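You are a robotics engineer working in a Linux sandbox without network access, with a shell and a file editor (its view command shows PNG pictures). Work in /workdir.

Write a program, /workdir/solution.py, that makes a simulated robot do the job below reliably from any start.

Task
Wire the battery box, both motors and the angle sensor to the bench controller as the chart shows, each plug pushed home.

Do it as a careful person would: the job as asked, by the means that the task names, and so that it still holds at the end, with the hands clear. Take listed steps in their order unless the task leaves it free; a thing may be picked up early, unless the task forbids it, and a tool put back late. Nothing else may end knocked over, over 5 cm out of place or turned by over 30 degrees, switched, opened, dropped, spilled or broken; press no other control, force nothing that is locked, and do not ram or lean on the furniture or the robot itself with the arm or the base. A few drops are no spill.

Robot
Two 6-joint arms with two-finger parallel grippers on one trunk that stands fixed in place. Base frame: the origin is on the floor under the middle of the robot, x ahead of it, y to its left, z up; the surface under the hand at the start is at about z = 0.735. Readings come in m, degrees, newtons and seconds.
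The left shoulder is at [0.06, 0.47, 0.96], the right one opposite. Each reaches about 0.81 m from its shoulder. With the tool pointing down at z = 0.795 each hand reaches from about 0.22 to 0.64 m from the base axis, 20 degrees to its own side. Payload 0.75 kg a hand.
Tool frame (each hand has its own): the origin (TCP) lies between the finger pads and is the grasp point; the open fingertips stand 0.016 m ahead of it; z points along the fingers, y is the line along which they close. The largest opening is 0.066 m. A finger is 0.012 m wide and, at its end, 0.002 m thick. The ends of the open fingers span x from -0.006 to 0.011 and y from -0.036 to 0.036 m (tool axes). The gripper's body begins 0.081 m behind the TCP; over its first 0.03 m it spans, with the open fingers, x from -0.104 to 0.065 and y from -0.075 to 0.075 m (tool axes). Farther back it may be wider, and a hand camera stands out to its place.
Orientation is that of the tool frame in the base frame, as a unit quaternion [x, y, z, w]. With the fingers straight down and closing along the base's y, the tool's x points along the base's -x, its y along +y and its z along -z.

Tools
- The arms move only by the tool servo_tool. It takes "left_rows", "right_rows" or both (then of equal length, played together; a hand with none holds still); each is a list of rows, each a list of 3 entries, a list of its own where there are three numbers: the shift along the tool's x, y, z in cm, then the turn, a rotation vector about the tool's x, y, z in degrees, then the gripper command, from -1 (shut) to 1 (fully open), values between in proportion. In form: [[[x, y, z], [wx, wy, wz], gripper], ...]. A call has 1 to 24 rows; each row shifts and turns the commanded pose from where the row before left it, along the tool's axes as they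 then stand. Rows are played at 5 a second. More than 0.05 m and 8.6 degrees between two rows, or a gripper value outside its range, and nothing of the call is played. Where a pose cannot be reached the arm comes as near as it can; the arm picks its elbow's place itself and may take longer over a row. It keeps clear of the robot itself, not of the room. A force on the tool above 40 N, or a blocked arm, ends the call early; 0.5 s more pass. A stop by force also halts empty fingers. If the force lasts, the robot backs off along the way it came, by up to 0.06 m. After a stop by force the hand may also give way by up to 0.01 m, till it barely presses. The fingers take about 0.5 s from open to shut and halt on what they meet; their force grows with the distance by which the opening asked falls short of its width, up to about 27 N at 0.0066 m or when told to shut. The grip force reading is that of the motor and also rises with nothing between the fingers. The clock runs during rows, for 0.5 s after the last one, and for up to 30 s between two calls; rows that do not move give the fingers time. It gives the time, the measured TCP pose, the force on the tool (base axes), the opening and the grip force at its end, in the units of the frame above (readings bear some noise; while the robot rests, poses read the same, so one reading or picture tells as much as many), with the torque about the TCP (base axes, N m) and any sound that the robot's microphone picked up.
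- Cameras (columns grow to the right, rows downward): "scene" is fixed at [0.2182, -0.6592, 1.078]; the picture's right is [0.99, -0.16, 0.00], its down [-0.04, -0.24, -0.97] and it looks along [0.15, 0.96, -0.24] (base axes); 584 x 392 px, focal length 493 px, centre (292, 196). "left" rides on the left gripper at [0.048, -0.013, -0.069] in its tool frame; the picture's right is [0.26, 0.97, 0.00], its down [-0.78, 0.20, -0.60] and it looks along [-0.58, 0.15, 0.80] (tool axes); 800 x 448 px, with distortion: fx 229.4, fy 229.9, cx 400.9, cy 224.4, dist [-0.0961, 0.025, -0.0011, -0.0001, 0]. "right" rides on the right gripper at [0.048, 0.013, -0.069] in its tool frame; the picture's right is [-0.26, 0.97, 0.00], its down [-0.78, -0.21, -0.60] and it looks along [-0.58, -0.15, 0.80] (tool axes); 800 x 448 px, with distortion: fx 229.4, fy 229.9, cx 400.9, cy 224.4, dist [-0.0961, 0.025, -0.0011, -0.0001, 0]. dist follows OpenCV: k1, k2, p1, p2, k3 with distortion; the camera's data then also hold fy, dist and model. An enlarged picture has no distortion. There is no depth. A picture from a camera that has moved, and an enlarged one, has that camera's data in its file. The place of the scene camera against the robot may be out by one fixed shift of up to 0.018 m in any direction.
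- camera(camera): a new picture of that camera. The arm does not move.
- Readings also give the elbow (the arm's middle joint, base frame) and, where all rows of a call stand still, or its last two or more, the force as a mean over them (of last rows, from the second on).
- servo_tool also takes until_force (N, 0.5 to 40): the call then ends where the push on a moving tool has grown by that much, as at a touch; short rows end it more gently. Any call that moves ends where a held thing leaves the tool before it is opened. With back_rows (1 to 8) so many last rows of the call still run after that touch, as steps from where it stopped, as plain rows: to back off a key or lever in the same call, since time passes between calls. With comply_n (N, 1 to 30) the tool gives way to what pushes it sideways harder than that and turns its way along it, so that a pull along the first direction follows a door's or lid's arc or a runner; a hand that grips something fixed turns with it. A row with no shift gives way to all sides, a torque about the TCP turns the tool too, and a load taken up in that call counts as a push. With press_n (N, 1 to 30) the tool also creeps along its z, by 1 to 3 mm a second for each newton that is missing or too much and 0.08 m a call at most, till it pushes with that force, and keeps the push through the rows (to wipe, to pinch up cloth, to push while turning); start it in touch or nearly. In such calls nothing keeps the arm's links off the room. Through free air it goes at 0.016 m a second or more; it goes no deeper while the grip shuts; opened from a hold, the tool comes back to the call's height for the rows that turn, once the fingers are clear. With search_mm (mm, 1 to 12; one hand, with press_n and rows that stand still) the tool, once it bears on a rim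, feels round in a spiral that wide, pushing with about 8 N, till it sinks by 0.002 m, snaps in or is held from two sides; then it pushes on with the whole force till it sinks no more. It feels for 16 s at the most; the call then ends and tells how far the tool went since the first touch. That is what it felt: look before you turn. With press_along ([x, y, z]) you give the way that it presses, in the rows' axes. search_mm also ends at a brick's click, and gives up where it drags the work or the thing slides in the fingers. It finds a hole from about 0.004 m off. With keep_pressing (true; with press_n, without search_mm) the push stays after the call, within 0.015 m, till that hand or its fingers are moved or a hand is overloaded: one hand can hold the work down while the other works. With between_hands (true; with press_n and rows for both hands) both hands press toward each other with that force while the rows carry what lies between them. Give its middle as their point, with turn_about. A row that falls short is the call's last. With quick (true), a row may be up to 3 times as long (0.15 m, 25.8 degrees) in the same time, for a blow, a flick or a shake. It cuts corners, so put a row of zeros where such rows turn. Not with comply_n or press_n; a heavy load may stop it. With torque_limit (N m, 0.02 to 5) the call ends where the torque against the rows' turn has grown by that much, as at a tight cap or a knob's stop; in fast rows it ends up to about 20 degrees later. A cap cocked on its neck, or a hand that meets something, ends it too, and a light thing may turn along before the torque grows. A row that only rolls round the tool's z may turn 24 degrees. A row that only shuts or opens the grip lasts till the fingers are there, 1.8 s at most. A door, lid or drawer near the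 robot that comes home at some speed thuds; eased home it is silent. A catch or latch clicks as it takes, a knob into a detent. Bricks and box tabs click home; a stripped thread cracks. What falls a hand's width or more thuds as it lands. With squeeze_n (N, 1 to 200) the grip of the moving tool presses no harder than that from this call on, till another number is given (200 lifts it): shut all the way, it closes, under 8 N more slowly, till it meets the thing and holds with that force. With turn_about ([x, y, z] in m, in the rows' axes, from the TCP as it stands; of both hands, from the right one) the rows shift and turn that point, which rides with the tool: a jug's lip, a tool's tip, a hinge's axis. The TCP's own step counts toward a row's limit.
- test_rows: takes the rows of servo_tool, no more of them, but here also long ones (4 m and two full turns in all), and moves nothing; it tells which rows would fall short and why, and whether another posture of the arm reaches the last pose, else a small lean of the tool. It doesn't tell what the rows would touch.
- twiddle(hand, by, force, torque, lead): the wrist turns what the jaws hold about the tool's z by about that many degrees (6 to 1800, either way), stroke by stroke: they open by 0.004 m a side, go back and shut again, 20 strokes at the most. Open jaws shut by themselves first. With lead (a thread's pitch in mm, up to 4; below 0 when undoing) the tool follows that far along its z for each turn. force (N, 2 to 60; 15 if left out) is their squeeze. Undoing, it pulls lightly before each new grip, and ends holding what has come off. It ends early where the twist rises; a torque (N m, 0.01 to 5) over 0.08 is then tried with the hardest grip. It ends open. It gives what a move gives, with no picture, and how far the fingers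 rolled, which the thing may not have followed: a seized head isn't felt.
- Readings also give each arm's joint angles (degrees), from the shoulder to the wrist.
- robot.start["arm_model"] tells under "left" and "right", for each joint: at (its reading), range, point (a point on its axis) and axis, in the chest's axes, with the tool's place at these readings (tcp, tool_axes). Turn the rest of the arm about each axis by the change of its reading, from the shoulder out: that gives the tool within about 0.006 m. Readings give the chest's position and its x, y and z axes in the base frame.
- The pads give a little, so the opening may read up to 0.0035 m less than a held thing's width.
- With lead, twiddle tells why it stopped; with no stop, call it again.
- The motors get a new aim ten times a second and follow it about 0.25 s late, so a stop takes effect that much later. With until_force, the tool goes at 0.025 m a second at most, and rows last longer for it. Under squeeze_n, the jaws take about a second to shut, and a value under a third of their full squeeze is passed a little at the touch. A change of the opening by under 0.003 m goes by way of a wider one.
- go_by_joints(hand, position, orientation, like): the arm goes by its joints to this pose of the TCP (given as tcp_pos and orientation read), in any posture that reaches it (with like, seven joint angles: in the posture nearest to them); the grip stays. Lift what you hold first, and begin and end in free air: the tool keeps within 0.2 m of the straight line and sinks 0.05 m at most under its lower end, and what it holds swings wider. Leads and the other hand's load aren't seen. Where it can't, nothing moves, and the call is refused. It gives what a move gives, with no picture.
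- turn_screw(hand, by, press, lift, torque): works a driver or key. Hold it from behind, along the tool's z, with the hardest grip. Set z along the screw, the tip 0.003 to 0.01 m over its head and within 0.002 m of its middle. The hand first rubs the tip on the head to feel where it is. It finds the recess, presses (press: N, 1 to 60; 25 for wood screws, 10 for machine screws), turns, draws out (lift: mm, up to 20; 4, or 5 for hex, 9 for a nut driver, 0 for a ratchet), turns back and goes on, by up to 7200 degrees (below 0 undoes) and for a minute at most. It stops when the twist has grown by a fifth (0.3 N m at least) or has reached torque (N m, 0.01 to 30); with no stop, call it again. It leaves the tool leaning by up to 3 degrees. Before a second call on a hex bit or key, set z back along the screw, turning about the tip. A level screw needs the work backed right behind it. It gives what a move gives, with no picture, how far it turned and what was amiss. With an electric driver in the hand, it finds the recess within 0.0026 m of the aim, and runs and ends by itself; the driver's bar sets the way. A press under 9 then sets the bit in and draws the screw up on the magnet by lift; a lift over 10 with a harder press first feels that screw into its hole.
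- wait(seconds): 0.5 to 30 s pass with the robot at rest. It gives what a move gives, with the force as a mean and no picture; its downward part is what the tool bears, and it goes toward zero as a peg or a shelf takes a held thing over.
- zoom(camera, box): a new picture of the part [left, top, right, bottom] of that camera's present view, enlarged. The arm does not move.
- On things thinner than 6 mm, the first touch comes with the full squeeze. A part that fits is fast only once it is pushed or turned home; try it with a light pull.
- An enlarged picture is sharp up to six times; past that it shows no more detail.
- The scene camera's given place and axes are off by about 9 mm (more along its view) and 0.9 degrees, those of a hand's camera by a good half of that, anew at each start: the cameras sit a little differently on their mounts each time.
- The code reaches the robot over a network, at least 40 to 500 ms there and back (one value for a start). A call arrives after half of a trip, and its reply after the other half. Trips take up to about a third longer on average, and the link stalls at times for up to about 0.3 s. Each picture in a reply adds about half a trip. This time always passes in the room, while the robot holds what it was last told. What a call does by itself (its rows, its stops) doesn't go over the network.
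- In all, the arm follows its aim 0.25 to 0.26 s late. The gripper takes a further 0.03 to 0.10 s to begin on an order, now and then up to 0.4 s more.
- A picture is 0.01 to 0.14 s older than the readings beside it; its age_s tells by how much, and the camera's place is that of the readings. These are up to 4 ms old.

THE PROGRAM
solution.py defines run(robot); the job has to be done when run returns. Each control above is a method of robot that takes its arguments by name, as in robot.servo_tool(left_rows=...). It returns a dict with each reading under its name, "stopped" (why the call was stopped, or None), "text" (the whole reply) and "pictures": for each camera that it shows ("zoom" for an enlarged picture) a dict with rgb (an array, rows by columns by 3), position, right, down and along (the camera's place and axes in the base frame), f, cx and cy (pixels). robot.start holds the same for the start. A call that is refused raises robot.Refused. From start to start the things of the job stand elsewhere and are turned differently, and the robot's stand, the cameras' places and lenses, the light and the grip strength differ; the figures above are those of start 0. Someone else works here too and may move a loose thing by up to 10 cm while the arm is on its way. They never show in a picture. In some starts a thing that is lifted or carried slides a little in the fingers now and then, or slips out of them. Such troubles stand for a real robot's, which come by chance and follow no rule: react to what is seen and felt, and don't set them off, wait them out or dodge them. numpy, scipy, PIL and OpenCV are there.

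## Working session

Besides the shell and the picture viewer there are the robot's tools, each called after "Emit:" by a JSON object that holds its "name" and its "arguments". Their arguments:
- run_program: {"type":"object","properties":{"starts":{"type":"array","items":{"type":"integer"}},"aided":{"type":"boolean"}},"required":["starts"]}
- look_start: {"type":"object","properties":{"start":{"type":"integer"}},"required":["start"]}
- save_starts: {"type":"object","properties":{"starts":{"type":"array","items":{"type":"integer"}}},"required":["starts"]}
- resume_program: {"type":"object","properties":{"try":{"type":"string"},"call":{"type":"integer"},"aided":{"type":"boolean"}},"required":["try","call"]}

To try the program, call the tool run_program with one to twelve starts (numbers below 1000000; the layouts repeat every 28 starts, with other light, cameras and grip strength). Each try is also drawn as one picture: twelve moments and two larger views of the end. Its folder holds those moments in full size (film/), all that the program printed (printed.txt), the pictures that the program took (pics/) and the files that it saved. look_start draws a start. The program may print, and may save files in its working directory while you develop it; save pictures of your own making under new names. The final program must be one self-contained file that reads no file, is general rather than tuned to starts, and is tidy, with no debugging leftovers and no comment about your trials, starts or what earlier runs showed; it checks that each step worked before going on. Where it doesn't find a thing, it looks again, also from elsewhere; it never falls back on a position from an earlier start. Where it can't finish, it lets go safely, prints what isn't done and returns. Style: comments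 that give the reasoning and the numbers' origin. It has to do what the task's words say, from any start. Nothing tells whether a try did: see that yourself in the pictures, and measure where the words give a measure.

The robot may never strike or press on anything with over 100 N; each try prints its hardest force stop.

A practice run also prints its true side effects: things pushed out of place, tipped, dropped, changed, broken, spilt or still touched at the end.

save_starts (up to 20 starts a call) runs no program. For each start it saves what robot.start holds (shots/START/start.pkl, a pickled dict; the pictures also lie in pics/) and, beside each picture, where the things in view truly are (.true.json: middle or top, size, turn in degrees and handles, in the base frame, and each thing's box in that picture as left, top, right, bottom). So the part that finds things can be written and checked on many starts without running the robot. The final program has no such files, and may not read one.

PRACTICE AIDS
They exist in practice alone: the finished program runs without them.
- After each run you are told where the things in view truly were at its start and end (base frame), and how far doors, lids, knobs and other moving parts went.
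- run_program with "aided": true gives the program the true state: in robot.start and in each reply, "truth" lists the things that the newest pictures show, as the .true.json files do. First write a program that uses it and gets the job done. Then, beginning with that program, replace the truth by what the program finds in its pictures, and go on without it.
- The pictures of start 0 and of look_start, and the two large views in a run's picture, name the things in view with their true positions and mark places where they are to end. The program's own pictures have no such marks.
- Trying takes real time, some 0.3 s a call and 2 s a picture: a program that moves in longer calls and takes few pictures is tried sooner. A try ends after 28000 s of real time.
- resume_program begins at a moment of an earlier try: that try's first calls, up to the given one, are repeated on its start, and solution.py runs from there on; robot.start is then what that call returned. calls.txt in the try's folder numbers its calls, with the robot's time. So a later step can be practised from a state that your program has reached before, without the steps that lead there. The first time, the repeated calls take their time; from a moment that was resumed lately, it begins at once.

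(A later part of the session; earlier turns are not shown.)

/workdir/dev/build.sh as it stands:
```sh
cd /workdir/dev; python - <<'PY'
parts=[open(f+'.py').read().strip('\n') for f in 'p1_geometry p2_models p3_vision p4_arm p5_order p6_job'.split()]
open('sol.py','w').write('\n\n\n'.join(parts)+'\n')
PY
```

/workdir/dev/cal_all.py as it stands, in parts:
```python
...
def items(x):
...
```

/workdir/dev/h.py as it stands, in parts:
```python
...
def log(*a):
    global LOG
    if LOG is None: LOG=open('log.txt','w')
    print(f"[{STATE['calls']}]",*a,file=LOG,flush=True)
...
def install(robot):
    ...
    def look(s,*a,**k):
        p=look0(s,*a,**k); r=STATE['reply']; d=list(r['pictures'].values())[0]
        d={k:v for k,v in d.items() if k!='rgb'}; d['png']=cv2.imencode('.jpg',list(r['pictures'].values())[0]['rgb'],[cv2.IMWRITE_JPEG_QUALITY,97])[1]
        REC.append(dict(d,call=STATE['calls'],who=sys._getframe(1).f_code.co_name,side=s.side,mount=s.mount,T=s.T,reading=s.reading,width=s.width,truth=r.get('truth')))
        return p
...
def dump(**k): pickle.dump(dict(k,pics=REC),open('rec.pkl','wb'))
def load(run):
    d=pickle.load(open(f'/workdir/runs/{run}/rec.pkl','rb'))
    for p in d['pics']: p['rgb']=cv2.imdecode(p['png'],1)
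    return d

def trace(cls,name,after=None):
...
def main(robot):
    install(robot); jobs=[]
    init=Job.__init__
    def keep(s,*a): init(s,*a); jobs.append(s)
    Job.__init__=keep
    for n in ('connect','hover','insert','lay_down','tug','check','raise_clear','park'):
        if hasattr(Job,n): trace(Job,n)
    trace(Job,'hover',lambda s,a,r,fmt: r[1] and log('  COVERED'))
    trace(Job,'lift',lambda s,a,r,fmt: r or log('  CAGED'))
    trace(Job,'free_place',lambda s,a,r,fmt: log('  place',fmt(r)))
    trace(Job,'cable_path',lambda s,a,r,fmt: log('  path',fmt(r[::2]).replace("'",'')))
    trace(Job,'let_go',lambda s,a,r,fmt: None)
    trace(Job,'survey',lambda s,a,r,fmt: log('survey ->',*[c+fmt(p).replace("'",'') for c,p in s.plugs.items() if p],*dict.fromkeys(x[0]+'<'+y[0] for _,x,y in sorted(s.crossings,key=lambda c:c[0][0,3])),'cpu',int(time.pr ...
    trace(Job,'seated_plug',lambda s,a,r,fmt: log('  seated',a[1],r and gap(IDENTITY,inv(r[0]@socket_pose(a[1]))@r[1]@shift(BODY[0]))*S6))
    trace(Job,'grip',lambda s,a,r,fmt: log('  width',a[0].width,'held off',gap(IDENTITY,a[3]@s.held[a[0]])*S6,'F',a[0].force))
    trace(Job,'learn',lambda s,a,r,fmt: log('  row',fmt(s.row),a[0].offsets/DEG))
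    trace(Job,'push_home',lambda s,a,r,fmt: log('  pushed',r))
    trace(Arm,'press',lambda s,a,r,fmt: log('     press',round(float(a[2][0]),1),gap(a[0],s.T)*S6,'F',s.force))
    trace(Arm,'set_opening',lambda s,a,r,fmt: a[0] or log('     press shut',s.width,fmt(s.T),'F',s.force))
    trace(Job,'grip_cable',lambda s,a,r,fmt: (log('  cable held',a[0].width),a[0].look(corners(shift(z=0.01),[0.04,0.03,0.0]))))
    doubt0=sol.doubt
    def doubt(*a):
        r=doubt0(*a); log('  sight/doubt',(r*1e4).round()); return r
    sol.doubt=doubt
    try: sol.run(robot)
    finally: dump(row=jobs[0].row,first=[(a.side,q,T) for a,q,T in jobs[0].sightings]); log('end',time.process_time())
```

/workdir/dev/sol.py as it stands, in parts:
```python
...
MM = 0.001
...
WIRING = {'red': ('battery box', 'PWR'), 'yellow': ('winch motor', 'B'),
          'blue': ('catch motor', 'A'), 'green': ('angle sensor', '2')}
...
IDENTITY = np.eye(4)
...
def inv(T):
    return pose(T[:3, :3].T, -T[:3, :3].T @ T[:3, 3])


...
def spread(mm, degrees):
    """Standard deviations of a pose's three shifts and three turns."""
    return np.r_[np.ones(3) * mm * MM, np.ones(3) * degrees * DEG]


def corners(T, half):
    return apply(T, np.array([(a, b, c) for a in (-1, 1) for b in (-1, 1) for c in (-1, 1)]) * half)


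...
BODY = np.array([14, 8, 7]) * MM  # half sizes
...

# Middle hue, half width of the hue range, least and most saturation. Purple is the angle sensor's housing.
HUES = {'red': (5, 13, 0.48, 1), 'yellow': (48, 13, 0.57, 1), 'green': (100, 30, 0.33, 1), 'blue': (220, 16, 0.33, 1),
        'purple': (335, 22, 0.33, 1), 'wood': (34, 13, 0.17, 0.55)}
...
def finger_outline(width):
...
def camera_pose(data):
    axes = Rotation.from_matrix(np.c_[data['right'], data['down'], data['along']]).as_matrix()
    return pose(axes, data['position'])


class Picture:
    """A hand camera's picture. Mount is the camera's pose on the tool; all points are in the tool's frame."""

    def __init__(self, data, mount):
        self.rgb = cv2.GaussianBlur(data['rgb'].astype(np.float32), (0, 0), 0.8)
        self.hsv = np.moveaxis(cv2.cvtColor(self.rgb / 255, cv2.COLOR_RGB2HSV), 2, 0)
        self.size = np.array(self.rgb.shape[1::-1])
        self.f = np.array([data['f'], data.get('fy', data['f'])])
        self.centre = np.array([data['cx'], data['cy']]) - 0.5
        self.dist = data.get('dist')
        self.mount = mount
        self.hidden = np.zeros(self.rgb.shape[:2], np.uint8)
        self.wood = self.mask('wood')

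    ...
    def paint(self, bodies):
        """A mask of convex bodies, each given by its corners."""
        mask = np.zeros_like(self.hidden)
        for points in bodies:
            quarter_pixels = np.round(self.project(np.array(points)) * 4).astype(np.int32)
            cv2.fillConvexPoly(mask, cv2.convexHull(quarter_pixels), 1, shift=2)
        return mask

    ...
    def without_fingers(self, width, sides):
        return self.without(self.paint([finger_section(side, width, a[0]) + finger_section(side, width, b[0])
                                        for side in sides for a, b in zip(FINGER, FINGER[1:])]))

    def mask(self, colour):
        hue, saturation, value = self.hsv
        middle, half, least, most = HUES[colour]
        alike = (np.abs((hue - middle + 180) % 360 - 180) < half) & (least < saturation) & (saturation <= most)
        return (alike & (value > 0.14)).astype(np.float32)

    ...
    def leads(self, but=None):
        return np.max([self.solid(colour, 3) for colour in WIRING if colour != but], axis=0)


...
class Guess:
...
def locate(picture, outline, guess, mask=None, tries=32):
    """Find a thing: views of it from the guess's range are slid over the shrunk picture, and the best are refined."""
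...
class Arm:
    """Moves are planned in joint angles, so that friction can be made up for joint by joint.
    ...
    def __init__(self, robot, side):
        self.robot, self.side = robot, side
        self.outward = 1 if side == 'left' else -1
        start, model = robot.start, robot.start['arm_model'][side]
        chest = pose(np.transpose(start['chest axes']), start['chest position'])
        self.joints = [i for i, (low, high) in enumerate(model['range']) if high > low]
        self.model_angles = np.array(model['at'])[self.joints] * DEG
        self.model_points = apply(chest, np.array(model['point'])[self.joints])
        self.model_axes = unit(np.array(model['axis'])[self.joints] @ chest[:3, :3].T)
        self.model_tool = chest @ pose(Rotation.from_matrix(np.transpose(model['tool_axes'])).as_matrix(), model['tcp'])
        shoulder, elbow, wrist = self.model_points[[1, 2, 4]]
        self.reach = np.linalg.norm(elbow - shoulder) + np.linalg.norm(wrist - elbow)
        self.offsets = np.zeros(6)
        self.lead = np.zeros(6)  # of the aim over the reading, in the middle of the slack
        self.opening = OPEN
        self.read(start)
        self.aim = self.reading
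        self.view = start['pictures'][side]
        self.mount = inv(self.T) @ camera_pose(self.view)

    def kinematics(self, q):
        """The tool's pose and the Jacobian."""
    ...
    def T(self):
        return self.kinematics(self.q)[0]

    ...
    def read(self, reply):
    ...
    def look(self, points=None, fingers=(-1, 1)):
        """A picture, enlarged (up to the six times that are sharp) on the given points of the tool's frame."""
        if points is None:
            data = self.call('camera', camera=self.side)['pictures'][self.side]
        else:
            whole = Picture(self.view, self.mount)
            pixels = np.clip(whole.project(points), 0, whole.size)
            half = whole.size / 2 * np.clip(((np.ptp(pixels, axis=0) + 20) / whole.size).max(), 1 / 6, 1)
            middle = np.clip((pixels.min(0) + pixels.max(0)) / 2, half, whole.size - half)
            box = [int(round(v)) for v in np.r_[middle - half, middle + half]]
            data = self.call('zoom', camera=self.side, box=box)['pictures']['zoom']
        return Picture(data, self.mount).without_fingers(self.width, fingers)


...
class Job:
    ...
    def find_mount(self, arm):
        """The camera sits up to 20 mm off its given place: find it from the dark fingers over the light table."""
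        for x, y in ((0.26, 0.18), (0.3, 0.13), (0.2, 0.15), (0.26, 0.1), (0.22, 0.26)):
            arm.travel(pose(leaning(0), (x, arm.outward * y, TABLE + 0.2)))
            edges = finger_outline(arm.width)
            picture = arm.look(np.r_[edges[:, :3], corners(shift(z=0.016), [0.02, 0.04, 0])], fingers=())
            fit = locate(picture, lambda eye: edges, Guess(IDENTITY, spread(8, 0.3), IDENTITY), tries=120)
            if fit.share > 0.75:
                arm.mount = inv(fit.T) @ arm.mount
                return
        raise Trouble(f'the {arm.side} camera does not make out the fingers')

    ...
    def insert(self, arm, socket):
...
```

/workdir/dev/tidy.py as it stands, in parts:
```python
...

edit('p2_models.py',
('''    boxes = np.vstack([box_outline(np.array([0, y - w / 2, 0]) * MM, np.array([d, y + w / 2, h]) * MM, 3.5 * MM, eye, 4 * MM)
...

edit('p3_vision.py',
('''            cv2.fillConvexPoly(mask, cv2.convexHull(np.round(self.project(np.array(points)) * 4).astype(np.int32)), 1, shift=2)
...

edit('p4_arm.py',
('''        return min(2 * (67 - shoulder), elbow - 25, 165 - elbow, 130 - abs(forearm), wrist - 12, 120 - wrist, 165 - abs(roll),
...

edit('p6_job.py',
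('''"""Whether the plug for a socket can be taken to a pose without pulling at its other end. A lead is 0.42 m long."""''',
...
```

Emit:
{"name": "save_starts", "arguments": {"starts": [1020,1021,1022,1023,1024,1025,1026,1027,1028,1029,1030,1031,1032,1033,1034,1035,1036,1037,1038,1039]}}

```text
shots/1020: start.pkl, pics/000_scene.true.json, pics/000_right.true.json, pics/000_left.true.json
shots/1021: start.pkl, pics/000_scene.true.json, pics/000_right.true.json, pics/000_left.true.json
shots/1022: start.pkl, pics/000_scene.true.json, pics/000_right.true.json, pics/000_left.true.json
shots/1023: start.pkl, pics/000_scene.true.json, pics/000_right.true.json, pics/000_left.true.json
shots/1024: start.pkl, pics/000_scene.true.json, pics/000_right.true.json, pics/000_left.true.json
shots/1025: start.pkl, pics/000_scene.true.json, pics/000_right.true.json, pics/000_left.true.json
shots/1026: start.pkl, pics/000_scene.true.json, pics/000_right.true.json, pics/000_left.true.json
shots/1027: start.pkl, pics/000_scene.true.json, pics/000_right.true.json, pics/000_left.true.json
shots/1028: start.pkl, pics/000_scene.true.json, pics/000_right.true.json, pics/000_left.true.json
shots/1029: start.pkl, pics/000_scene.true.json, pics/000_right.true.json, pics/000_left.true.json
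shots/1030: start.pkl, pics/000_scene.true.json, pics/000_right.true.json, pics/000_left.true.json
shots/1031: start.pkl, pics/000_scene.true.json, pics/000_right.true.json, pics/000_left.true.json
shots/1032: start.pkl, pics/000_scene.true.json, pics/000_right.true.json, pics/000_left.true.json
shots/1033: start.pkl, pics/000_scene.true.json, pics/000_right.true.json, pics/000_left.true.json
shots/1034: start.pkl, pics/000_scene.true.json, pics/000_right.true.json, pics/000_left.true.json
shots/1035: start.pkl, pics/000_scene.true.json, pics/000_right.true.json, pics/000_left.true.json
shots/1036: start.pkl, pics/000_scene.true.json, pics/000_right.true.json, pics/000_left.true.json
shots/1037: start.pkl, pics/000_scene.true.json, pics/000_right.true.json, pics/000_left.true.json
shots/1038: start.pkl, pics/000_scene.true.json, pics/000_right.true.json, pics/000_left.true.json
shots/1039: start.pkl, pics/000_scene.true.json, pics/000_right.true.json, pics/000_left.true.json
```

Emit:
{"name": "save_starts", "arguments": {"starts": [1040,1041,1042,1043,1044,1045,1046,1047,1048,1049,1050,1051,1052,1053,1054,1055,1056,1057,1058,1059]}}

```text
shots/1040: start.pkl, pics/000_scene.true.json, pics/000_right.true.json, pics/000_left.true.json
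shots/1041: start.pkl, pics/000_scene.true.json, pics/000_right.true.json, pics/000_left.true.json
shots/1042: start.pkl, pics/000_scene.true.json, pics/000_right.true.json, pics/000_left.true.json
shots/1043: start.pkl, pics/000_scene.true.json, pics/000_right.true.json, pics/000_left.true.json
shots/1044: start.pkl, pics/000_scene.true.json, pics/000_right.true.json, pics/000_left.true.json
shots/1045: start.pkl, pics/000_scene.true.json, pics/000_right.true.json, pics/000_left.true.json
shots/1046: start.pkl, pics/000_scene.true.json, pics/000_right.true.json, pics/000_left.true.json
shots/1047: start.pkl, pics/000_scene.true.json, pics/000_right.true.json, pics/000_left.true.json
shots/1048: start.pkl, pics/000_scene.true.json, pics/000_right.true.json, pics/000_left.true.json
shots/1049: start.pkl, pics/000_scene.true.json, pics/000_right.true.json, pics/000_left.true.json
shots/1050: start.pkl, pics/000_scene.true.json, pics/000_right.true.json, pics/000_left.true.json
shots/1051: start.pkl, pics/000_scene.true.json, pics/000_right.true.json, pics/000_left.true.json
shots/1052: start.pkl, pics/000_scene.true.json, pics/000_right.true.json, pics/000_left.true.json
shots/1053: start.pkl, pics/000_scene.true.json, pics/000_right.true.json, pics/000_left.true.json
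shots/1054: start.pkl, pics/000_scene.true.json, pics/000_right.true.json, pics/000_left.true.json
shots/1055: start.pkl, pics/000_scene.true.json, pics/000_right.true.json, pics/000_left.true.json
shots/1056: start.pkl, pics/000_scene.true.json, pics/000_right.true.json, pics/000_left.true.json
shots/1057: start.pkl, pics/000_scene.true.json, pics/000_right.true.json, pics/000_left.true.json
shots/1058: start.pkl, pics/000_scene.true.json, pics/000_right.true.json, pics/000_left.true.json
shots/1059: start.pkl, pics/000_scene.true.json, pics/000_right.true.json, pics/000_left.true.json
```

```bash
cd /workdir/dev; cat > t35.py <<'E'
import h,glob,pickle,json,os
from h import *
src={}
for f in sorted(glob.glob('../runs/*/pics/000_left.png'))+sorted(glob.glob('../shots/*/pics/000_left.png')):
    d=f.split('/')[2]; st=d.split('start')[-1]; src[st]=os.path.dirname(f)
print(len(src))
WIDE={'wood':(34,22,0.08,0.55),'red':(3,18,0.42,1),'yellow':(50,20,0.58,1),'green':(105,40,0.25,1),'blue':(220,30,0.2,1),'purple':(325,20,0.25,1)}
rows=[]
for st,d in src.items():
    for side in ('left','right'):
        rgb=cv2.imread(f'{d}/000_{side}.png')[:,:,::-1].astype(np.float32)
        H,S,V=np.moveaxis(cv2.cvtColor(cv2.GaussianBlur(rgb,(0,0),0.8)/255,cv2.COLOR_RGB2HSV),2,0)
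        r={'id':st+side[0]}
        for c,(m,hw,lo,hi) in WIDE.items():
            dh=(H-m+180)%360-180
            k=((np.abs(dh)<hw)&(S>lo)&(S<=hi)&(V>0.2)).astype(np.uint8)
            k=cv2.erode(k,np.ones((15,15) if c=='wood' else (3,3)))>0
            if k.sum()>(20000 if c=='wood' else 25): r[c]=(np.median(dh[k])+m,np.median(S[k]),np.median(V[k]))
            if c=='wood' and k.any(): r['noise']=1.48*np.median(np.abs((rgb-cv2.GaussianBlur(rgb,(0,0),2)).mean(2)[k]))
        rows.append(r)
pickle.dump(rows,open('colours.pkl','wb'))
for c in WIDE:
    m,hw,lo,hi=HUES[c]; print(c,'limits hue',m-hw,m+hw,'sat',lo,hi)
    for k,n in enumerate(('hue','sat','val')):
        v=sorted((r[c][k],r['id']) for r in rows if c in r)
        f=lambda x:('%.0f' if k==0 else '%.2f')%x[0]+':'+x[1]
        print('   ',n,len(v),*map(f,v[:3]),'| med',f(v[len(v)//2]).split(':')[0],'|',*map(f,v[-3:]))
v=sorted((r['noise'],r['id']) for r in rows if 'noise' in r); print('noise',[(round(float(a),1),b) for a,b in v[:1]+v[len(v)//2:len(v)//2+1]+v[-4:]])
E
python t35.py
```

```text
179
wood limits hue 21 47 sat 0.17 0.55
    hue 358 27:1008l 28:1027l 29:23l | med 35 | 42:90r 47:85r 48:61r
    sat 358 0.17:85r 0.23:22r 0.23:12r | med 0.36 | 0.42:1011l 0.44:212l 0.44:1027l
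    val 358 0.37:1039r 0.50:187r 0.50:1051l | med 0.69 | 0.88:67r 0.90:66l 0.91:85l
red limits hue -8 18 sat 0.48 1
    hue 350 -12:35r -10:214r -10:84r | med 7 | 11:1028l 11:6l 13:1033l
    sat 350 0.44:1001r 0.45:177r 0.46:205r | med 0.66 | 0.75:1015r 0.76:1051r 0.78:207r
    val 350 0.31:1039r 0.31:140l 0.33:84r | med 0.54 | 0.73:128l 0.74:66l 0.74:67r
yellow limits hue 35 61 sat 0.57 1
    hue 357 36:196l 40:36r 40:1027l | med 47 | 54:90r 56:61r 56:85r
    sat 357 0.65:196l 0.65:21r 0.66:1018r | med 0.73 | 0.78:1031l 0.79:84r 0.79:14l
    val 357 0.38:196l 0.39:1039r 0.49:1051l | med 0.71 | 0.96:1020r 0.97:33r 0.97:58r
green limits hue 70 130 sat 0.33 1
    hue 355 89:63r 90:212r 91:37r | med 103 | 115:90r 119:1008l 122:85r
    sat 355 0.38:4r 0.39:123r 0.39:63r | med 0.50 | 0.62:1059l 0.63:119l 0.63:1040l
    val 355 0.26:211l 0.27:1039r 0.28:208l | med 0.50 | 0.70:85l 0.70:67r 0.71:58r
blue limits hue 204 236 sat 0.33 1
    hue 356 200:204l 203:211l 204:187l | med 219 | 223:1008l 223:149r 224:6l
    sat 356 0.22:187r 0.22:57r 0.22:1043r | med 0.56 | 0.62:1059r 0.65:211r 0.66:1051r
    val 356 0.24:211l 0.27:61r 0.28:187r | med 0.52 | 0.73:120r 0.73:67r 0.74:128l
purple limits hue 313 357 sat 0.33 1
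    hue 355 315:1050l 317:181l 317:1043r | med 331 | 342:132l 342:145l 343:1020l
    sat 355 0.36:1019l 0.37:1038l 0.38:1000r | med 0.45 | 0.58:1013l 0.59:1012l 0.62:1017l
    val 355 0.23:37l 0.23:90l 0.23:1043l | med 0.45 | 0.72:156l 0.78:132l 0.89:1020l
noise [(0.7, '1039r'), (0.8, '1058r'), (1.1, '1028l'), (1.1, '16l'), (1.1, '128l'), (1.1, '205l')]
```

```bash
cd /workdir/dev; cat > t36.py <<'E'
import h,glob,pickle,sys
from h import *
# lead colours on plug bodies from fitted survey pictures, raw and balanced on the table in the finger picture
out=[]; done=set()
runs=sorted(glob.glob('../runs/0[23]*/rec.pkl'),reverse=True)
for f in runs:
    st=f.split('/')[2].split('start')[1]
    if st in done: continue
    try: d=pickle.load(open(f,'rb'))
    except Exception: continue
    done.add(st); wood={}; n={}
    for p in d['pics']:
        if p['who']=='find_mount':
            rgb=cv2.imdecode(p['png'],1).reshape(-1,3).astype(float)
            k=(rgb[:,0]>1.1*rgb[:,2])&(rgb.mean(1)>np.median(rgb.mean(1))*0.0+0.6*np.percentile(rgb.mean(1),80))
            wood[p['side']]=np.median(rgb[k],0)
        elif p['who'] in ('loose_plugs','hover','grip') and p['side'] in wood and n.get((p['side'],p['who']),0)<6:
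            fits=[x for x in p.get('fits',[]) if 'plug' in x[0] and x[4]>0.93*x[5]>80]
            if not fits: continue
            n[(p['side'],p['who'])]=n.get((p['side'],p['who']),0)+1
            p['rgb']=cv2.imdecode(p['png'],1); pic=Picture(p,p['mount']).without_fingers(p['width'],(-1,1))
            m=(pic.paint([corners(fits[0][3],BODY-1.5*MM)])>0)&(pic.hidden==0)
            if m.sum()<50: continue
            colour=max(WIRING,key=lambda c:pic.mask(c)[m].sum())
            rng=np.random.default_rng(0)
            out.append((st,p['side'],p['who'],colour,wood[p['side']],rng.choice(pic.rgb[m],200),rng.choice(pic.rgb[(pic.hidden==0)&(pic.leads()==0)&(pic.rgb[...,0]>1.1*pic.rgb[...,2])],300)))
            del p['rgb']
pickle.dump(out,open('plugcols.pkl','wb')); print(len(done),len(out))
E
python t36.py; cat > t37.py <<'E'
import pickle,numpy as np,cv2
np.set_printoptions(precision=2,suppress=True,linewidth=200)
from sol import HUES
O=pickle.load(open('plugcols.pkl','rb'))
W=np.median([o[4] for o in O],0); print('wood',W)
for name in ('raw','balanced'):
    print(name)
    for c in ('red','yellow','green','blue','wood'):
        rows=[]
        for o in O:
            if c!='wood' and o[3]!=c: continue
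            px=o[6] if c=='wood' else o[5]
            g=W/o[4] if name=='balanced' else np.ones(3)
            H,S,V=cv2.cvtColor((px*g/255).astype(np.float32)[None],cv2.COLOR_RGB2HSV)[0].T
            m,hw,lo,hi=HUES[c]; dh=(H-m+180)%360-180
            yel=((np.abs(H-48)<13)&(S>0.57)).mean()
            rows.append((*(np.percentile(dh,[10,90])+m),*np.percentile(S,[10,90]),np.percentile(V,10),((np.abs(dh)<hw)&(S>lo)&(S<=hi)&(V>0.14)).mean(),yel))
        r=np.array(rows)
        print('  %-6s'%c,len(r),'hue',np.percentile(r[:,0],[0,1]).round(),np.percentile(r[:,1],[99,100]).round(),'sat',np.percentile(r[:,2],[0,1]),np.percentile(r[:,3],[99,100]),'val',r[:,4].min().round(2),'in mask',np.percentile(r[:,5],[0,0.5,2]),'limits',HUES[c], 'as yellow %.2f'%r[:,6].max() if c=='wood' else '')
E
python t37.py
```

```text
106 2176
wood [172.  146.5 109. ]
raw
  red    476 hue [-2.  1.] [ 9. 10.] sat [0.37 0.52] [0.83 0.87] val 0.2 in mask [0.38 0.93 0.99] limits (5, 13, 0.48, 1) 
  yellow 562 hue [38. 40.] [105. 218.] sat [0.45 0.57] [0.94 0.96] val 0.28 in mask [0.68 0.73 0.88] limits (48, 13, 0.57, 1) 
  green  530 hue [86. 92.] [124. 215.] sat [0.36 0.42] [0.68 0.69] val 0.2 in mask [0.79 0.94 0.98] limits (100, 30, 0.33, 1) 
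  blue   608 hue [ 47. 216.] [226. 230.] sat [0.21 0.3 ] [0.74 0.81] val 0.16 in mask [0.35 0.64 0.91] limits (220, 16, 0.33, 1) 
  wood   2176 hue [-23.  27.] [56. 73.] sat [0.11 0.15] [0.5  0.54] val 0.11 in mask [0.09 0.41 0.84] limits (34, 13, 0.17, 0.55) as yellow 0.02
balanced
  red    476 hue [2. 2.] [ 9. 10.] sat [0.37 0.51] [0.82 0.87] val 0.2 in mask [0.34 0.93 0.98] limits (5, 13, 0.48, 1) 
  yellow 562 hue [40. 42.] [103. 219.] sat [0.44 0.56] [0.94 0.95] val 0.34 in mask [0.47 0.67 0.87] limits (48, 13, 0.57, 1) 
  green  530 hue [87. 93.] [117. 215.] sat [0.35 0.42] [0.67 0.68] val 0.2 in mask [0.79 0.96 0.98] limits (100, 30, 0.33, 1) 
  blue   608 hue [ 48. 216.] [225. 227.] sat [0.27 0.35] [0.72 0.8 ] val 0.16 in mask [0.72 0.87 0.95] limits (220, 16, 0.33, 1) 
  wood   2176 hue [-16.  29.] [55. 63.] sat [0.04 0.15] [0.44 0.48] val 0.1 in mask [0.6  0.8  0.86] limits (34, 13, 0.17, 0.55) as yellow 0.02
```

```bash
cd /workdir/dev; python - <<'E'
s=open('p2_models.py').read()
s=s.replace('''# Middle hue, half width of the hue range, least and most saturation. Purple is the angle sensor's housing.
''','''# Each camera is balanced so that the table has this colour (red, green, blue), as it has in most pictures.
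TABLE_COLOUR = np.array([172, 146, 109], np.float32)

# Middle hue, half width of the hue range, least and most saturation. Purple is the angle sensor's housing.
''')
open('p2_models.py','w').write(s)
s=open('p3_vision.py').read()
s=s.replace('''    def __init__(self, data, mount):
        self.rgb = cv2.GaussianBlur(data['rgb'].astype(np.float32), (0, 0), 0.8)
''','''    def __init__(self, data, mount, gain=1.0):
        self.rgb = cv2.GaussianBlur(data['rgb'].astype(np.float32), (0, 0), 0.8) * gain
''')
s=s.replace('''    def mask(self, colour):
''','''    def light_colour(self):
        """The middle colour of the picture's light parts."""
        value = self.hsv[2]
        return np.median(self.rgb[value > 0.6 * np.percentile(value, 80)], axis=0)

    def mask(self, colour):
''')
open('p3_vision.py','w').write(s)
s=open('p4_arm.py').read()
s=s.replace('''        self.mount = inv(self.T) @ camera_pose(self.view)
''','''        self.mount = inv(self.T) @ camera_pose(self.view)
        self.gain = 1.0  # of the camera's colours
''')
s=s.replace("return Picture(data, self.mount).without_fingers","return Picture(data, self.mount, self.gain).without_fingers")
open('p4_arm.py','w').write(s)
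s=open('p6_job.py').read()
s=s.replace('''        """The camera sits up to 20 mm off its given place: find it from the dark fingers over the light table."""
''','''        """The camera sits up to 20 mm off its given place: find that from the dark fingers over the light table,
        and its colour cast from the table."""
''')
s=s.replace('''                arm.mount = inv(fit.T) @ arm.mount
''','''                arm.mount, arm.gain = inv(fit.T) @ arm.mount, TABLE_COLOUR / picture.light_colour()
''')
open('p6_job.py','w').write(s)
s=open('h.py').read()
s=s.replace("mount=s.mount,","mount=s.mount,gain=getattr(s,'gain',1.0),")
s=s.replace("    trace(Job,'free_place'","    trace(Job,'find_mount',lambda s,a,r,fmt: log('  gain',(a[0].gain*100).round()))\n    trace(Job,'free_place'")
open('h.py','w').write(s)
E
sh build.sh; awk 'length>120' sol.py; cat > t38.py <<'E'
import h,pickle,sys
from h import *
for st in range(1000+int(sys.argv[1]),1060,2):
    class R: start=pickle.load(open(f'../shots/{st}/start.pkl','rb'))
    for side in ('left','right'):
        a=Arm(R,side); pic=Picture(a.view,a.mount); edges=finger_outline(a.width)
        fit=locate(pic,lambda eye:edges,Guess(IDENTITY,spread(8,0.3),IDENTITY),tries=120)
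        m=(inv(fit.T)@a.mount)[:3,3]/MM
        if fit.share>0.7 and (np.linalg.norm(fit.T[:3,3])>11*MM or abs(m[1])>20 or abs(m[1])<5): print(st,side,'%.2f'%fit.share,m)
E
OMP_NUM_THREADS=1 python t38.py 0 & OMP_NUM_THREADS=1 python t38.py 1; wait
python - <<'E'
import sys; sys.path.insert(0,'.')
import pickle
from h import *
P=pickle.load(open('mounts.pkl','rb')); D=[]
for p in P:
    p['rgb']=cv2.imdecode(p['png'],1); rgb=p['rgb'].reshape(-1,3).astype(float)
    k=(rgb[:,0]>1.1*rgb[:,2])&(rgb.mean(1)>0.6*np.percentile(rgb.mean(1),80))
    c=Picture(p,p['mount']).light_colour(); D.append(c/np.median(rgb[k],0)*100)
print(c.dtype,(TABLE_COLOUR/c).dtype,np.percentile(D,[0,5,50,95,100],axis=0))
E
```

```text
1004 right 1.00 [ 54.3  19.9 -76.9]
1008 right 0.99 [ 39.    9.5 -58.3]
1014 right 0.99 [ 39.1  17.4 -62.7]
1018 left 1.00 [ 49.  -22.  -77.7]
1020 left 0.97 [ 36.5 -11.2 -61.1]
1022 left 1.00 [ 39.3  -8.  -65. ]
1026 left 0.92 [ 58.   -9.7 -74. ]
1028 left 1.00 [ 38.3 -11.  -58.1]
1030 right 0.94 [ 37.    8.2 -60.6]
1036 left 0.97 [ 53.1 -13.  -78.4]
1040 left 1.00 [ 40.7 -11.7 -61.4]
1042 right 0.94 [ 41.   16.6 -60.1]
1050 right 1.00 [ 41.   17.2 -75.8]
1054 right 1.00 [ 35.8  10.9 -65.6]
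1058 left 1.00 [ 46.1 -14.9 -81.9]
1003 right 1.00 [ 38.2   9.3 -66.4]
1009 left 0.94 [ 45.6  -5.4 -60.8]
1025 left 0.91 [ 36.4  -8.2 -60.3]
1031 right 0.93 [ 37.7  14.6 -63.2]
1033 right 1.00 [ 39.5  13.  -72.2]
1035 right 1.00 [ 53.6  11.  -79.2]
float32 float32 [[ 98.3  98.8  99.2]
 [ 98.9  99.1  99.6]
 [ 99.6  99.7 100.2]
 [100.1 100.2 101. ]
 [100.4 100.5 101.7]]
```

Emit:
{"name": "run_program", "arguments": {"starts": [208,1039,1008,1027,85,1018,1028,1014,1058,1026]}}

```text
start 208: the program ran to its end; ended at 724 s after 409 calls; force stops 0; side effects: none; picture: runs/042_start208/film.png
truly, at the start (base frame, m): red lead middle [0.334, 0.389, 0.738]; red plug middle [0.447, 0.411, 0.742], turned -106.0 degrees; red plug middle [0.418, 0.311, 0.742], turned -106.0 degrees; yellow lead middle [0.374, -0.061, 0.738]; yellow plug middle [0.462, 0.015, 0.742], turned -76.0 degrees; yellow plug middle [0.488, -0.085, 0.742], turned -76.0 degrees; blue lead middle [0.36, 0.129, 0.738]; blue plug middle [0.474, 0.108, 0.742], turned -74.0 degrees; blue plug middle [0.446, 0.208, 0.742], turned -74.0 degrees; green lead middle [0.34, -0.182, 0.738]; green plug middle [0.412, -0.273, 0.742], turned -115.0 degrees; green plug middle [0.456, -0.179, 0.742], turned -115.0 degrees; fork post middle [0.404, 0.555, 0.8], turned -90.0 degrees; throwing ball middle [0.404, 0.627, 0.769], turned 90.0 degrees; wiring chart middle [0.783, 0.179, 0.868], turned -91.0 degrees; boom extension middle [0.317, 0.637, 0.744], turned -92.0 degrees
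truly, at the end (base frame, m): red lead middle [0.424, 0.243, 0.749]; red plug middle [0.52, 0.335, 0.765], turned -90.0 degrees; red plug middle [0.52, 0.15, 0.765], turned -90.0 degrees; yellow lead middle [0.421, 0.156, 0.749]; yellow plug middle [0.521, 0.235, 0.765], turned -89.0 degrees; yellow plug middle [0.521, 0.082, 0.765], turned -90.0 degrees; blue lead middle [0.43, 0.005, 0.751]; blue plug middle [0.521, -0.105, 0.765], turned -90.0 degrees; blue plug middle [0.521, 0.116, 0.765], turned -91.0 degrees; green lead middle [0.424, -0.113, 0.748]; green plug middle [0.521, -0.205, 0.765], turned -90.0 degrees; green plug middle [0.521, -0.02, 0.765], turned -89.0 degrees
All eight plugs are home.

start 1039: the program ran to its end; ended at 715 s after 395 calls; force stops 0; side effects: none; picture: runs/042_start1039/film.png
truly, at the start (base frame, m): red lead middle [0.323, 0.175, 0.738]; red plug middle [0.407, 0.252, 0.742], turned -76.0 degrees; red plug middle [0.436, 0.151, 0.742], turned -75.0 degrees; yellow lead middle [0.241, -0.024, 0.738]; yellow plug middle [0.321, 0.061, 0.742], turned -70.0 degrees; yellow plug middle [0.357, -0.037, 0.742], turned -70.0 degrees; blue lead middle [0.248, 0.152, 0.739]; blue plug middle [0.36, 0.106, 0.742], turned -92.0 degrees; blue plug middle [0.344, 0.203, 0.742], turned -92.0 degrees; green lead middle [0.285, -0.198, 0.738]; green plug middle [0.402, -0.198, 0.742], turned -64.0 degrees; green plug middle [0.356, -0.105, 0.742], turned -64.0 degrees; wiring chart middle [0.707, 0.01, 0.868], turned -90.0 degrees; fork post middle [0.354, 0.555, 0.8], turned -90.0 degrees
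truly, at the end (base frame, m): red lead middle [0.374, 0.242, 0.749]; red plug middle [0.47, 0.335, 0.765], turned -90.0 degrees; red plug middle [0.469, 0.15, 0.766], turned -90.0 degrees; yellow lead middle [0.371, 0.159, 0.75]; yellow plug middle [0.471, 0.235, 0.765], turned -90.0 degrees; yellow plug middle [0.471, 0.083, 0.765], turned -91.0 degrees; blue lead middle [0.38, 0.006, 0.75]; blue plug middle [0.471, -0.105, 0.765], turned -90.0 degrees; blue plug middle [0.471, 0.117, 0.765], turned -91.0 degrees; green lead middle [0.374, -0.113, 0.748]; green plug middle [0.471, -0.205, 0.765], turned -90.0 degrees; green plug middle [0.471, -0.02, 0.765], turned -90.0 degrees
All eight plugs are home.

start 1008: the program ran to its end; ended at 633 s after 370 calls; force stops 0; side effects: none; picture: runs/042_start1008/film.png
truly, at the start (base frame, m): red lead middle [0.343, 0.464, 0.738]; red plug middle [0.456, 0.484, 0.742], turned -107.0 degrees; red plug middle [0.425, 0.384, 0.742], turned -107.0 degrees; yellow lead middle [0.251, 0.174, 0.738]; yellow plug middle [0.362, 0.209, 0.742], turned -99.0 degrees; yellow plug middle [0.345, 0.106, 0.742], turned -99.0 degrees; blue lead middle [0.328, 0.069, 0.742]; blue plug middle [0.44, 0.021, 0.742], turned -82.0 degrees; blue plug middle [0.425, 0.124, 0.742], turned -82.0 degrees; green lead middle [0.239, -0.086, 0.738]; green plug middle [0.355, -0.089, 0.742], turned -65.0 degrees; green plug middle [0.311, 0.005, 0.742], turned -65.0 degrees; fork post middle [0.354, 0.605, 0.8], turned -90.0 degrees; throwing ball middle [0.354, 0.677, 0.769], turned 90.0 degrees
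truly, at the end (base frame, m): red lead middle [0.373, 0.292, 0.752]; red plug middle [0.469, 0.385, 0.766], turned -90.0 degrees; red plug middle [0.469, 0.2, 0.765], turned -90.0 degrees; yellow lead middle [0.371, 0.211, 0.749]; yellow plug middle [0.471, 0.285, 0.765], turned -90.0 degrees; yellow plug middle [0.471, 0.132, 0.765], turned -90.0 degrees; blue lead middle [0.378, 0.061, 0.751]; blue plug middle [0.471, -0.054, 0.765], turned -92.0 degrees; blue plug middle [0.471, 0.166, 0.766], turned -88.0 degrees; green lead middle [0.374, -0.063, 0.75]; green plug middle [0.471, -0.155, 0.765], turned -89.0 degrees; green plug middle [0.471, 0.03, 0.766], turned -90.0 degrees
All eight plugs are home.

start 1027: the program ran to its end; ended at 674 s after 429 calls; force stops 0; side effects: none; picture: runs/042_start1027/film.png
truly, at the start (base frame, m): red lead middle [0.383, 0.353, 0.738]; red plug middle [0.497, 0.362, 0.742], turned -112.0 degrees; red plug middle [0.458, 0.266, 0.742], turned -112.0 degrees; yellow lead middle [0.354, -0.047, 0.738]; yellow plug middle [0.458, 0.005, 0.742], turned -90.0 degrees; yellow plug middle [0.458, -0.099, 0.742], turned -90.0 degrees; blue lead middle [0.311, 0.109, 0.738]; blue plug middle [0.415, 0.059, 0.742], turned -89.0 degrees; blue plug middle [0.414, 0.163, 0.742], turned -89.0 degrees; green lead middle [0.286, -0.278, 0.738]; green plug middle [0.4, -0.302, 0.742], turned -75.0 degrees; green plug middle [0.373, -0.201, 0.742], turned -75.0 degrees; fork post middle [0.404, 0.505, 0.8], turned -90.0 degrees
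truly, at the end (base frame, m): red lead middle [0.423, 0.192, 0.75]; red plug middle [0.52, 0.285, 0.765], turned -89.0 degrees; red plug middle [0.519, 0.1, 0.765], turned -90.0 degrees; yellow lead middle [0.421, 0.11, 0.749]; yellow plug middle [0.521, 0.185, 0.765], turned -88.0 degrees; yellow plug middle [0.521, 0.032, 0.765], turned -91.0 degrees; blue lead middle [0.43, -0.045, 0.75]; blue plug middle [0.521, -0.155, 0.765], turned -90.0 degrees; blue plug middle [0.521, 0.066, 0.765], turned -89.0 degrees; green lead middle [0.423, -0.162, 0.749]; green plug middle [0.521, -0.255, 0.765], turned -91.0 degrees; green plug middle [0.52, -0.07, 0.765], turned -90.0 degrees
All eight plugs are home.

start 85: the program ran to its end; ended at 744 s after 445 calls; force stops 0; side effects: none; picture: runs/042_start85/film.png
truly, at the start (base frame, m): red lead middle [0.351, 0.349, 0.738]; red plug middle [0.466, 0.35, 0.742], turned -116.0 degrees; red plug middle [0.42, 0.257, 0.742], turned -116.0 degrees; yellow lead middle [0.347, -0.068, 0.74]; yellow plug middle [0.417, -0.01, 0.742], turned -65.0 degrees; yellow plug middle [0.461, -0.105, 0.742], turned -65.0 degrees; blue lead middle [0.347, 0.139, 0.738]; blue plug middle [0.416, 0.046, 0.742], turned -117.0 degrees; blue plug middle [0.464, 0.138, 0.742], turned -117.0 degrees; green lead middle [0.268, -0.093, 0.738]; green plug middle [0.357, -0.167, 0.742], turned -103.0 degrees; green plug middle [0.381, -0.066, 0.742], turned -103.0 degrees; fork post middle [0.404, 0.505, 0.8], turned -90.0 degrees
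truly, at the end (base frame, m): red lead middle [0.424, 0.192, 0.749]; red plug middle [0.52, 0.285, 0.765], turned -91.0 degrees; red plug middle [0.519, 0.1, 0.764], turned -91.0 degrees; yellow lead middle [0.431, 0.131, 0.751]; yellow plug middle [0.521, 0.185, 0.765], turned -89.0 degrees; yellow plug middle [0.521, 0.032, 0.765], turned -91.0 degrees; blue lead middle [0.43, -0.045, 0.75]; blue plug middle [0.521, -0.155, 0.765], turned -90.0 degrees; blue plug middle [0.521, 0.066, 0.765], turned -90.0 degrees; green lead middle [0.424, -0.163, 0.749]; green plug middle [0.521, -0.255, 0.765], turned -90.0 degrees; green plug middle [0.521, -0.07, 0.765], turned -90.0 degrees; fork post middle [0.404, 0.505, 0.8], turned -90.0 degrees
All eight plugs are home.

start 1018: the program ran to its end; ended at 826 s after 432 calls; force stops 0; side effects: none; picture: runs/042_start1018/film.png
truly, at the start (base frame, m): red lead middle [0.306, 0.272, 0.738]; red plug middle [0.429, 0.258, 0.742], turned -121.0 degrees; red plug middle [0.354, 0.176, 0.742], turned -121.0 degrees; yellow lead middle [0.336, -0.013, 0.738]; yellow plug middle [0.44, 0.039, 0.742], turned -90.0 degrees; yellow plug middle [0.44, -0.065, 0.742], turned -90.0 degrees; blue lead middle [0.344, 0.154, 0.738]; blue plug middle [0.45, 0.107, 0.742], turned -88.0 degrees; blue plug middle [0.446, 0.211, 0.742], turned -88.0 degrees; green lead middle [0.284, -0.197, 0.738]; green plug middle [0.4, -0.206, 0.742], turned -68.0 degrees; green plug middle [0.36, -0.11, 0.742], turned -68.0 degrees; fork post middle [0.404, 0.555, 0.8], turned -90.0 degrees
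truly, at the end (base frame, m): red lead middle [0.424, 0.242, 0.751]; red plug middle [0.519, 0.335, 0.765], turned -90.0 degrees; red plug middle [0.52, 0.15, 0.765], turned -90.0 degrees; yellow lead middle [0.421, 0.159, 0.749]; yellow plug middle [0.521, 0.235, 0.765], turned -90.0 degrees; yellow plug middle [0.521, 0.082, 0.765], turned -90.0 degrees; blue lead middle [0.43, 0.006, 0.749]; blue plug middle [0.521, -0.105, 0.765], turned -90.0 degrees; blue plug middle [0.521, 0.116, 0.765], turned -90.0 degrees; green lead middle [0.424, -0.113, 0.748]; green plug middle [0.521, -0.205, 0.765], turned -90.0 degrees; green plug middle [0.521, -0.02, 0.765], turned -90.0 degrees
Trying again: the red plug does not lie where it was seen.
All eight plugs are home.

start 1028: the program ran to its end; ended at 662 s after 398 calls; force stops 0; side effects: none; picture: runs/042_start1028/film.png
truly, at the start (base frame, m): red lead middle [0.342, 0.21, 0.738]; red plug middle [0.406, 0.305, 0.742], turned -61.0 degrees; red plug middle [0.457, 0.215, 0.742], turned -61.0 degrees; yellow lead middle [0.347, 0.043, 0.738]; yellow plug middle [0.456, 0.085, 0.742], turned -95.0 degrees; yellow plug middle [0.445, -0.018, 0.742], turned -96.0 degrees; blue lead middle [0.328, 0.079, 0.739]; blue plug middle [0.432, 0.038, 0.742], turned -85.0 degrees; blue plug middle [0.431, 0.141, 0.742], turned -82.0 degrees; green lead middle [0.268, -0.191, 0.737]; green plug middle [0.339, -0.283, 0.742], turned -116.0 degrees; green plug middle [0.385, -0.189, 0.742], turned -116.0 degrees; fork post middle [0.404, 0.505, 0.8], turned -90.0 degrees
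truly, at the end (base frame, m): red lead middle [0.424, 0.193, 0.75]; red plug middle [0.52, 0.285, 0.765], turned -91.0 degrees; red plug middle [0.519, 0.1, 0.766], turned -90.0 degrees; yellow lead middle [0.421, 0.105, 0.748]; yellow plug middle [0.521, 0.185, 0.765], turned -90.0 degrees; yellow plug middle [0.521, 0.031, 0.765], turned -88.0 degrees; blue lead middle [0.429, -0.045, 0.752]; blue plug middle [0.521, -0.155, 0.765], turned -90.0 degrees; blue plug middle [0.521, 0.065, 0.766], turned -88.0 degrees; green lead middle [0.424, -0.163, 0.748]; green plug middle [0.521, -0.255, 0.765], turned -90.0 degrees; green plug middle [0.521, -0.07, 0.765], turned -90.0 degrees; fork post middle [0.404, 0.505, 0.8], turned -90.0 degrees
All eight plugs are home.

start 1014: the program ran to its end; ended at 733 s after 457 calls; force stops 0; side effects: none; picture: runs/042_start1014/film.png
truly, at the start (base frame, m): red lead middle [0.313, 0.237, 0.738]; red plug middle [0.407, 0.304, 0.742], turned -82.0 degrees; red plug middle [0.422, 0.201, 0.742], turned -82.0 degrees; yellow lead middle [0.331, -0.077, 0.738]; yellow plug middle [0.44, -0.031, 0.742], turned -92.0 degrees; yellow plug middle [0.43, -0.134, 0.742], turned -94.0 degrees; blue lead middle [0.358, -0.021, 0.739]; blue plug middle [0.461, -0.076, 0.742], turned -93.0 degrees; blue plug middle [0.462, 0.027, 0.742], turned -91.0 degrees; green lead middle [0.253, -0.147, 0.738]; green plug middle [0.355, -0.199, 0.742], turned -90.0 degrees; green plug middle [0.36, -0.096, 0.742], turned -89.0 degrees; fork post middle [0.404, 0.505, 0.8], turned -90.0 degrees
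truly, at the end (base frame, m): red lead middle [0.424, 0.193, 0.749]; red plug middle [0.52, 0.285, 0.765], turned -90.0 degrees; red plug middle [0.52, 0.1, 0.765], turned -91.0 degrees; yellow lead middle [0.421, 0.109, 0.749]; yellow plug middle [0.521, 0.185, 0.765], turned -90.0 degrees; yellow plug middle [0.521, 0.032, 0.765], turned -89.0 degrees; blue lead middle [0.43, -0.043, 0.749]; blue plug middle [0.521, -0.155, 0.765], turned -91.0 degrees; blue plug middle [0.521, 0.066, 0.765], turned -90.0 degrees; green lead middle [0.424, -0.163, 0.748]; green plug middle [0.521, -0.255, 0.765], turned -90.0 degrees; green plug middle [0.522, -0.07, 0.765], turned -90.0 degrees; fork post middle [0.404, 0.505, 0.8], turned -90.0 degrees
All eight plugs are home.

start 1058: the program ran to its end; ended at 694 s after 400 calls; force stops 0; side effects: none; picture: runs/042_start1058/film.png
truly, at the start (base frame, m): red lead middle [0.312, 0.235, 0.738]; red plug middle [0.403, 0.305, 0.742], turned -79.0 degrees; red plug middle [0.422, 0.202, 0.742], turned -79.0 degrees; yellow lead middle [0.265, -0.175, 0.739]; yellow plug middle [0.313, -0.07, 0.742], turned -54.0 degrees; yellow plug middle [0.381, -0.151, 0.742], turned -50.0 degrees; blue lead middle [0.322, 0.084, 0.738]; blue plug middle [0.418, 0.019, 0.742], turned -98.0 degrees; blue plug middle [0.432, 0.122, 0.742], turned -98.0 degrees; green lead middle [0.245, -0.198, 0.738]; green plug middle [0.291, -0.299, 0.742], turned -130.0 degrees; green plug middle [0.363, -0.226, 0.742], turned -125.0 degrees; fork post middle [0.354, 0.455, 0.8], turned -90.0 degrees; wiring chart middle [0.718, 0.031, 0.868], turned -100.0 degrees
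truly, at the end (base frame, m): red lead middle [0.374, 0.143, 0.748]; red plug middle [0.469, 0.235, 0.765], turned -90.0 degrees; red plug middle [0.469, 0.05, 0.765], turned -91.0 degrees; yellow lead middle [0.371, 0.058, 0.749]; yellow plug middle [0.471, 0.135, 0.765], turned -89.0 degrees; yellow plug middle [0.471, -0.018, 0.765], turned -90.0 degrees; blue lead middle [0.38, -0.094, 0.749]; blue plug middle [0.471, -0.205, 0.765], turned -90.0 degrees; blue plug middle [0.471, 0.016, 0.765], turned -90.0 degrees; green lead middle [0.374, -0.213, 0.748]; green plug middle [0.471, -0.305, 0.765], turned -90.0 degrees; green plug middle [0.471, -0.12, 0.765], turned -90.0 degrees; fork post middle [0.354, 0.455, 0.8], turned -90.0 degrees
All eight plugs are home.

start 1026: the program ran to its end; ended at 767 s after 408 calls; force stops 0; side effects: none; picture: runs/042_start1026/film.png
truly, at the start (base frame, m): red lead middle [0.292, 0.242, 0.738]; red plug middle [0.349, 0.342, 0.742], turned -57.0 degrees; red plug middle [0.406, 0.255, 0.742], turned -57.0 degrees; yellow lead middle [0.265, 0.083, 0.738]; yellow plug middle [0.386, 0.085, 0.742], turned -110.0 degrees; yellow plug middle [0.337, 0.001, 0.742], turned -112.0 degrees; blue lead middle [0.268, 0.085, 0.739]; blue plug middle [0.386, 0.039, 0.742], turned -89.0 degrees; blue plug middle [0.356, 0.15, 0.742], turned -86.0 degrees; green lead middle [0.258, -0.242, 0.738]; green plug middle [0.353, -0.309, 0.742], turned -99.0 degrees; green plug middle [0.369, -0.206, 0.742], turned -99.0 degrees; fork post middle [0.354, 0.505, 0.8], turned -90.0 degrees
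truly, at the end (base frame, m): red lead middle [0.373, 0.192, 0.751]; red plug middle [0.469, 0.285, 0.766], turned -90.0 degrees; red plug middle [0.469, 0.1, 0.764], turned -90.0 degrees; yellow lead middle [0.371, 0.108, 0.75]; yellow plug middle [0.471, 0.185, 0.765], turned -90.0 degrees; yellow plug middle [0.471, 0.032, 0.766], turned -90.0 degrees; blue lead middle [0.379, -0.044, 0.75]; blue plug middle [0.471, -0.155, 0.765], turned -91.0 degrees; blue plug middle [0.471, 0.066, 0.765], turned -90.0 degrees; green lead middle [0.374, -0.163, 0.748]; green plug middle [0.471, -0.255, 0.765], turned -90.0 degrees; green plug middle [0.471, -0.07, 0.765], turned -90.0 degrees; fork post middle [0.354, 0.505, 0.8], turned -90.0 degrees
All eight plugs are home.
```

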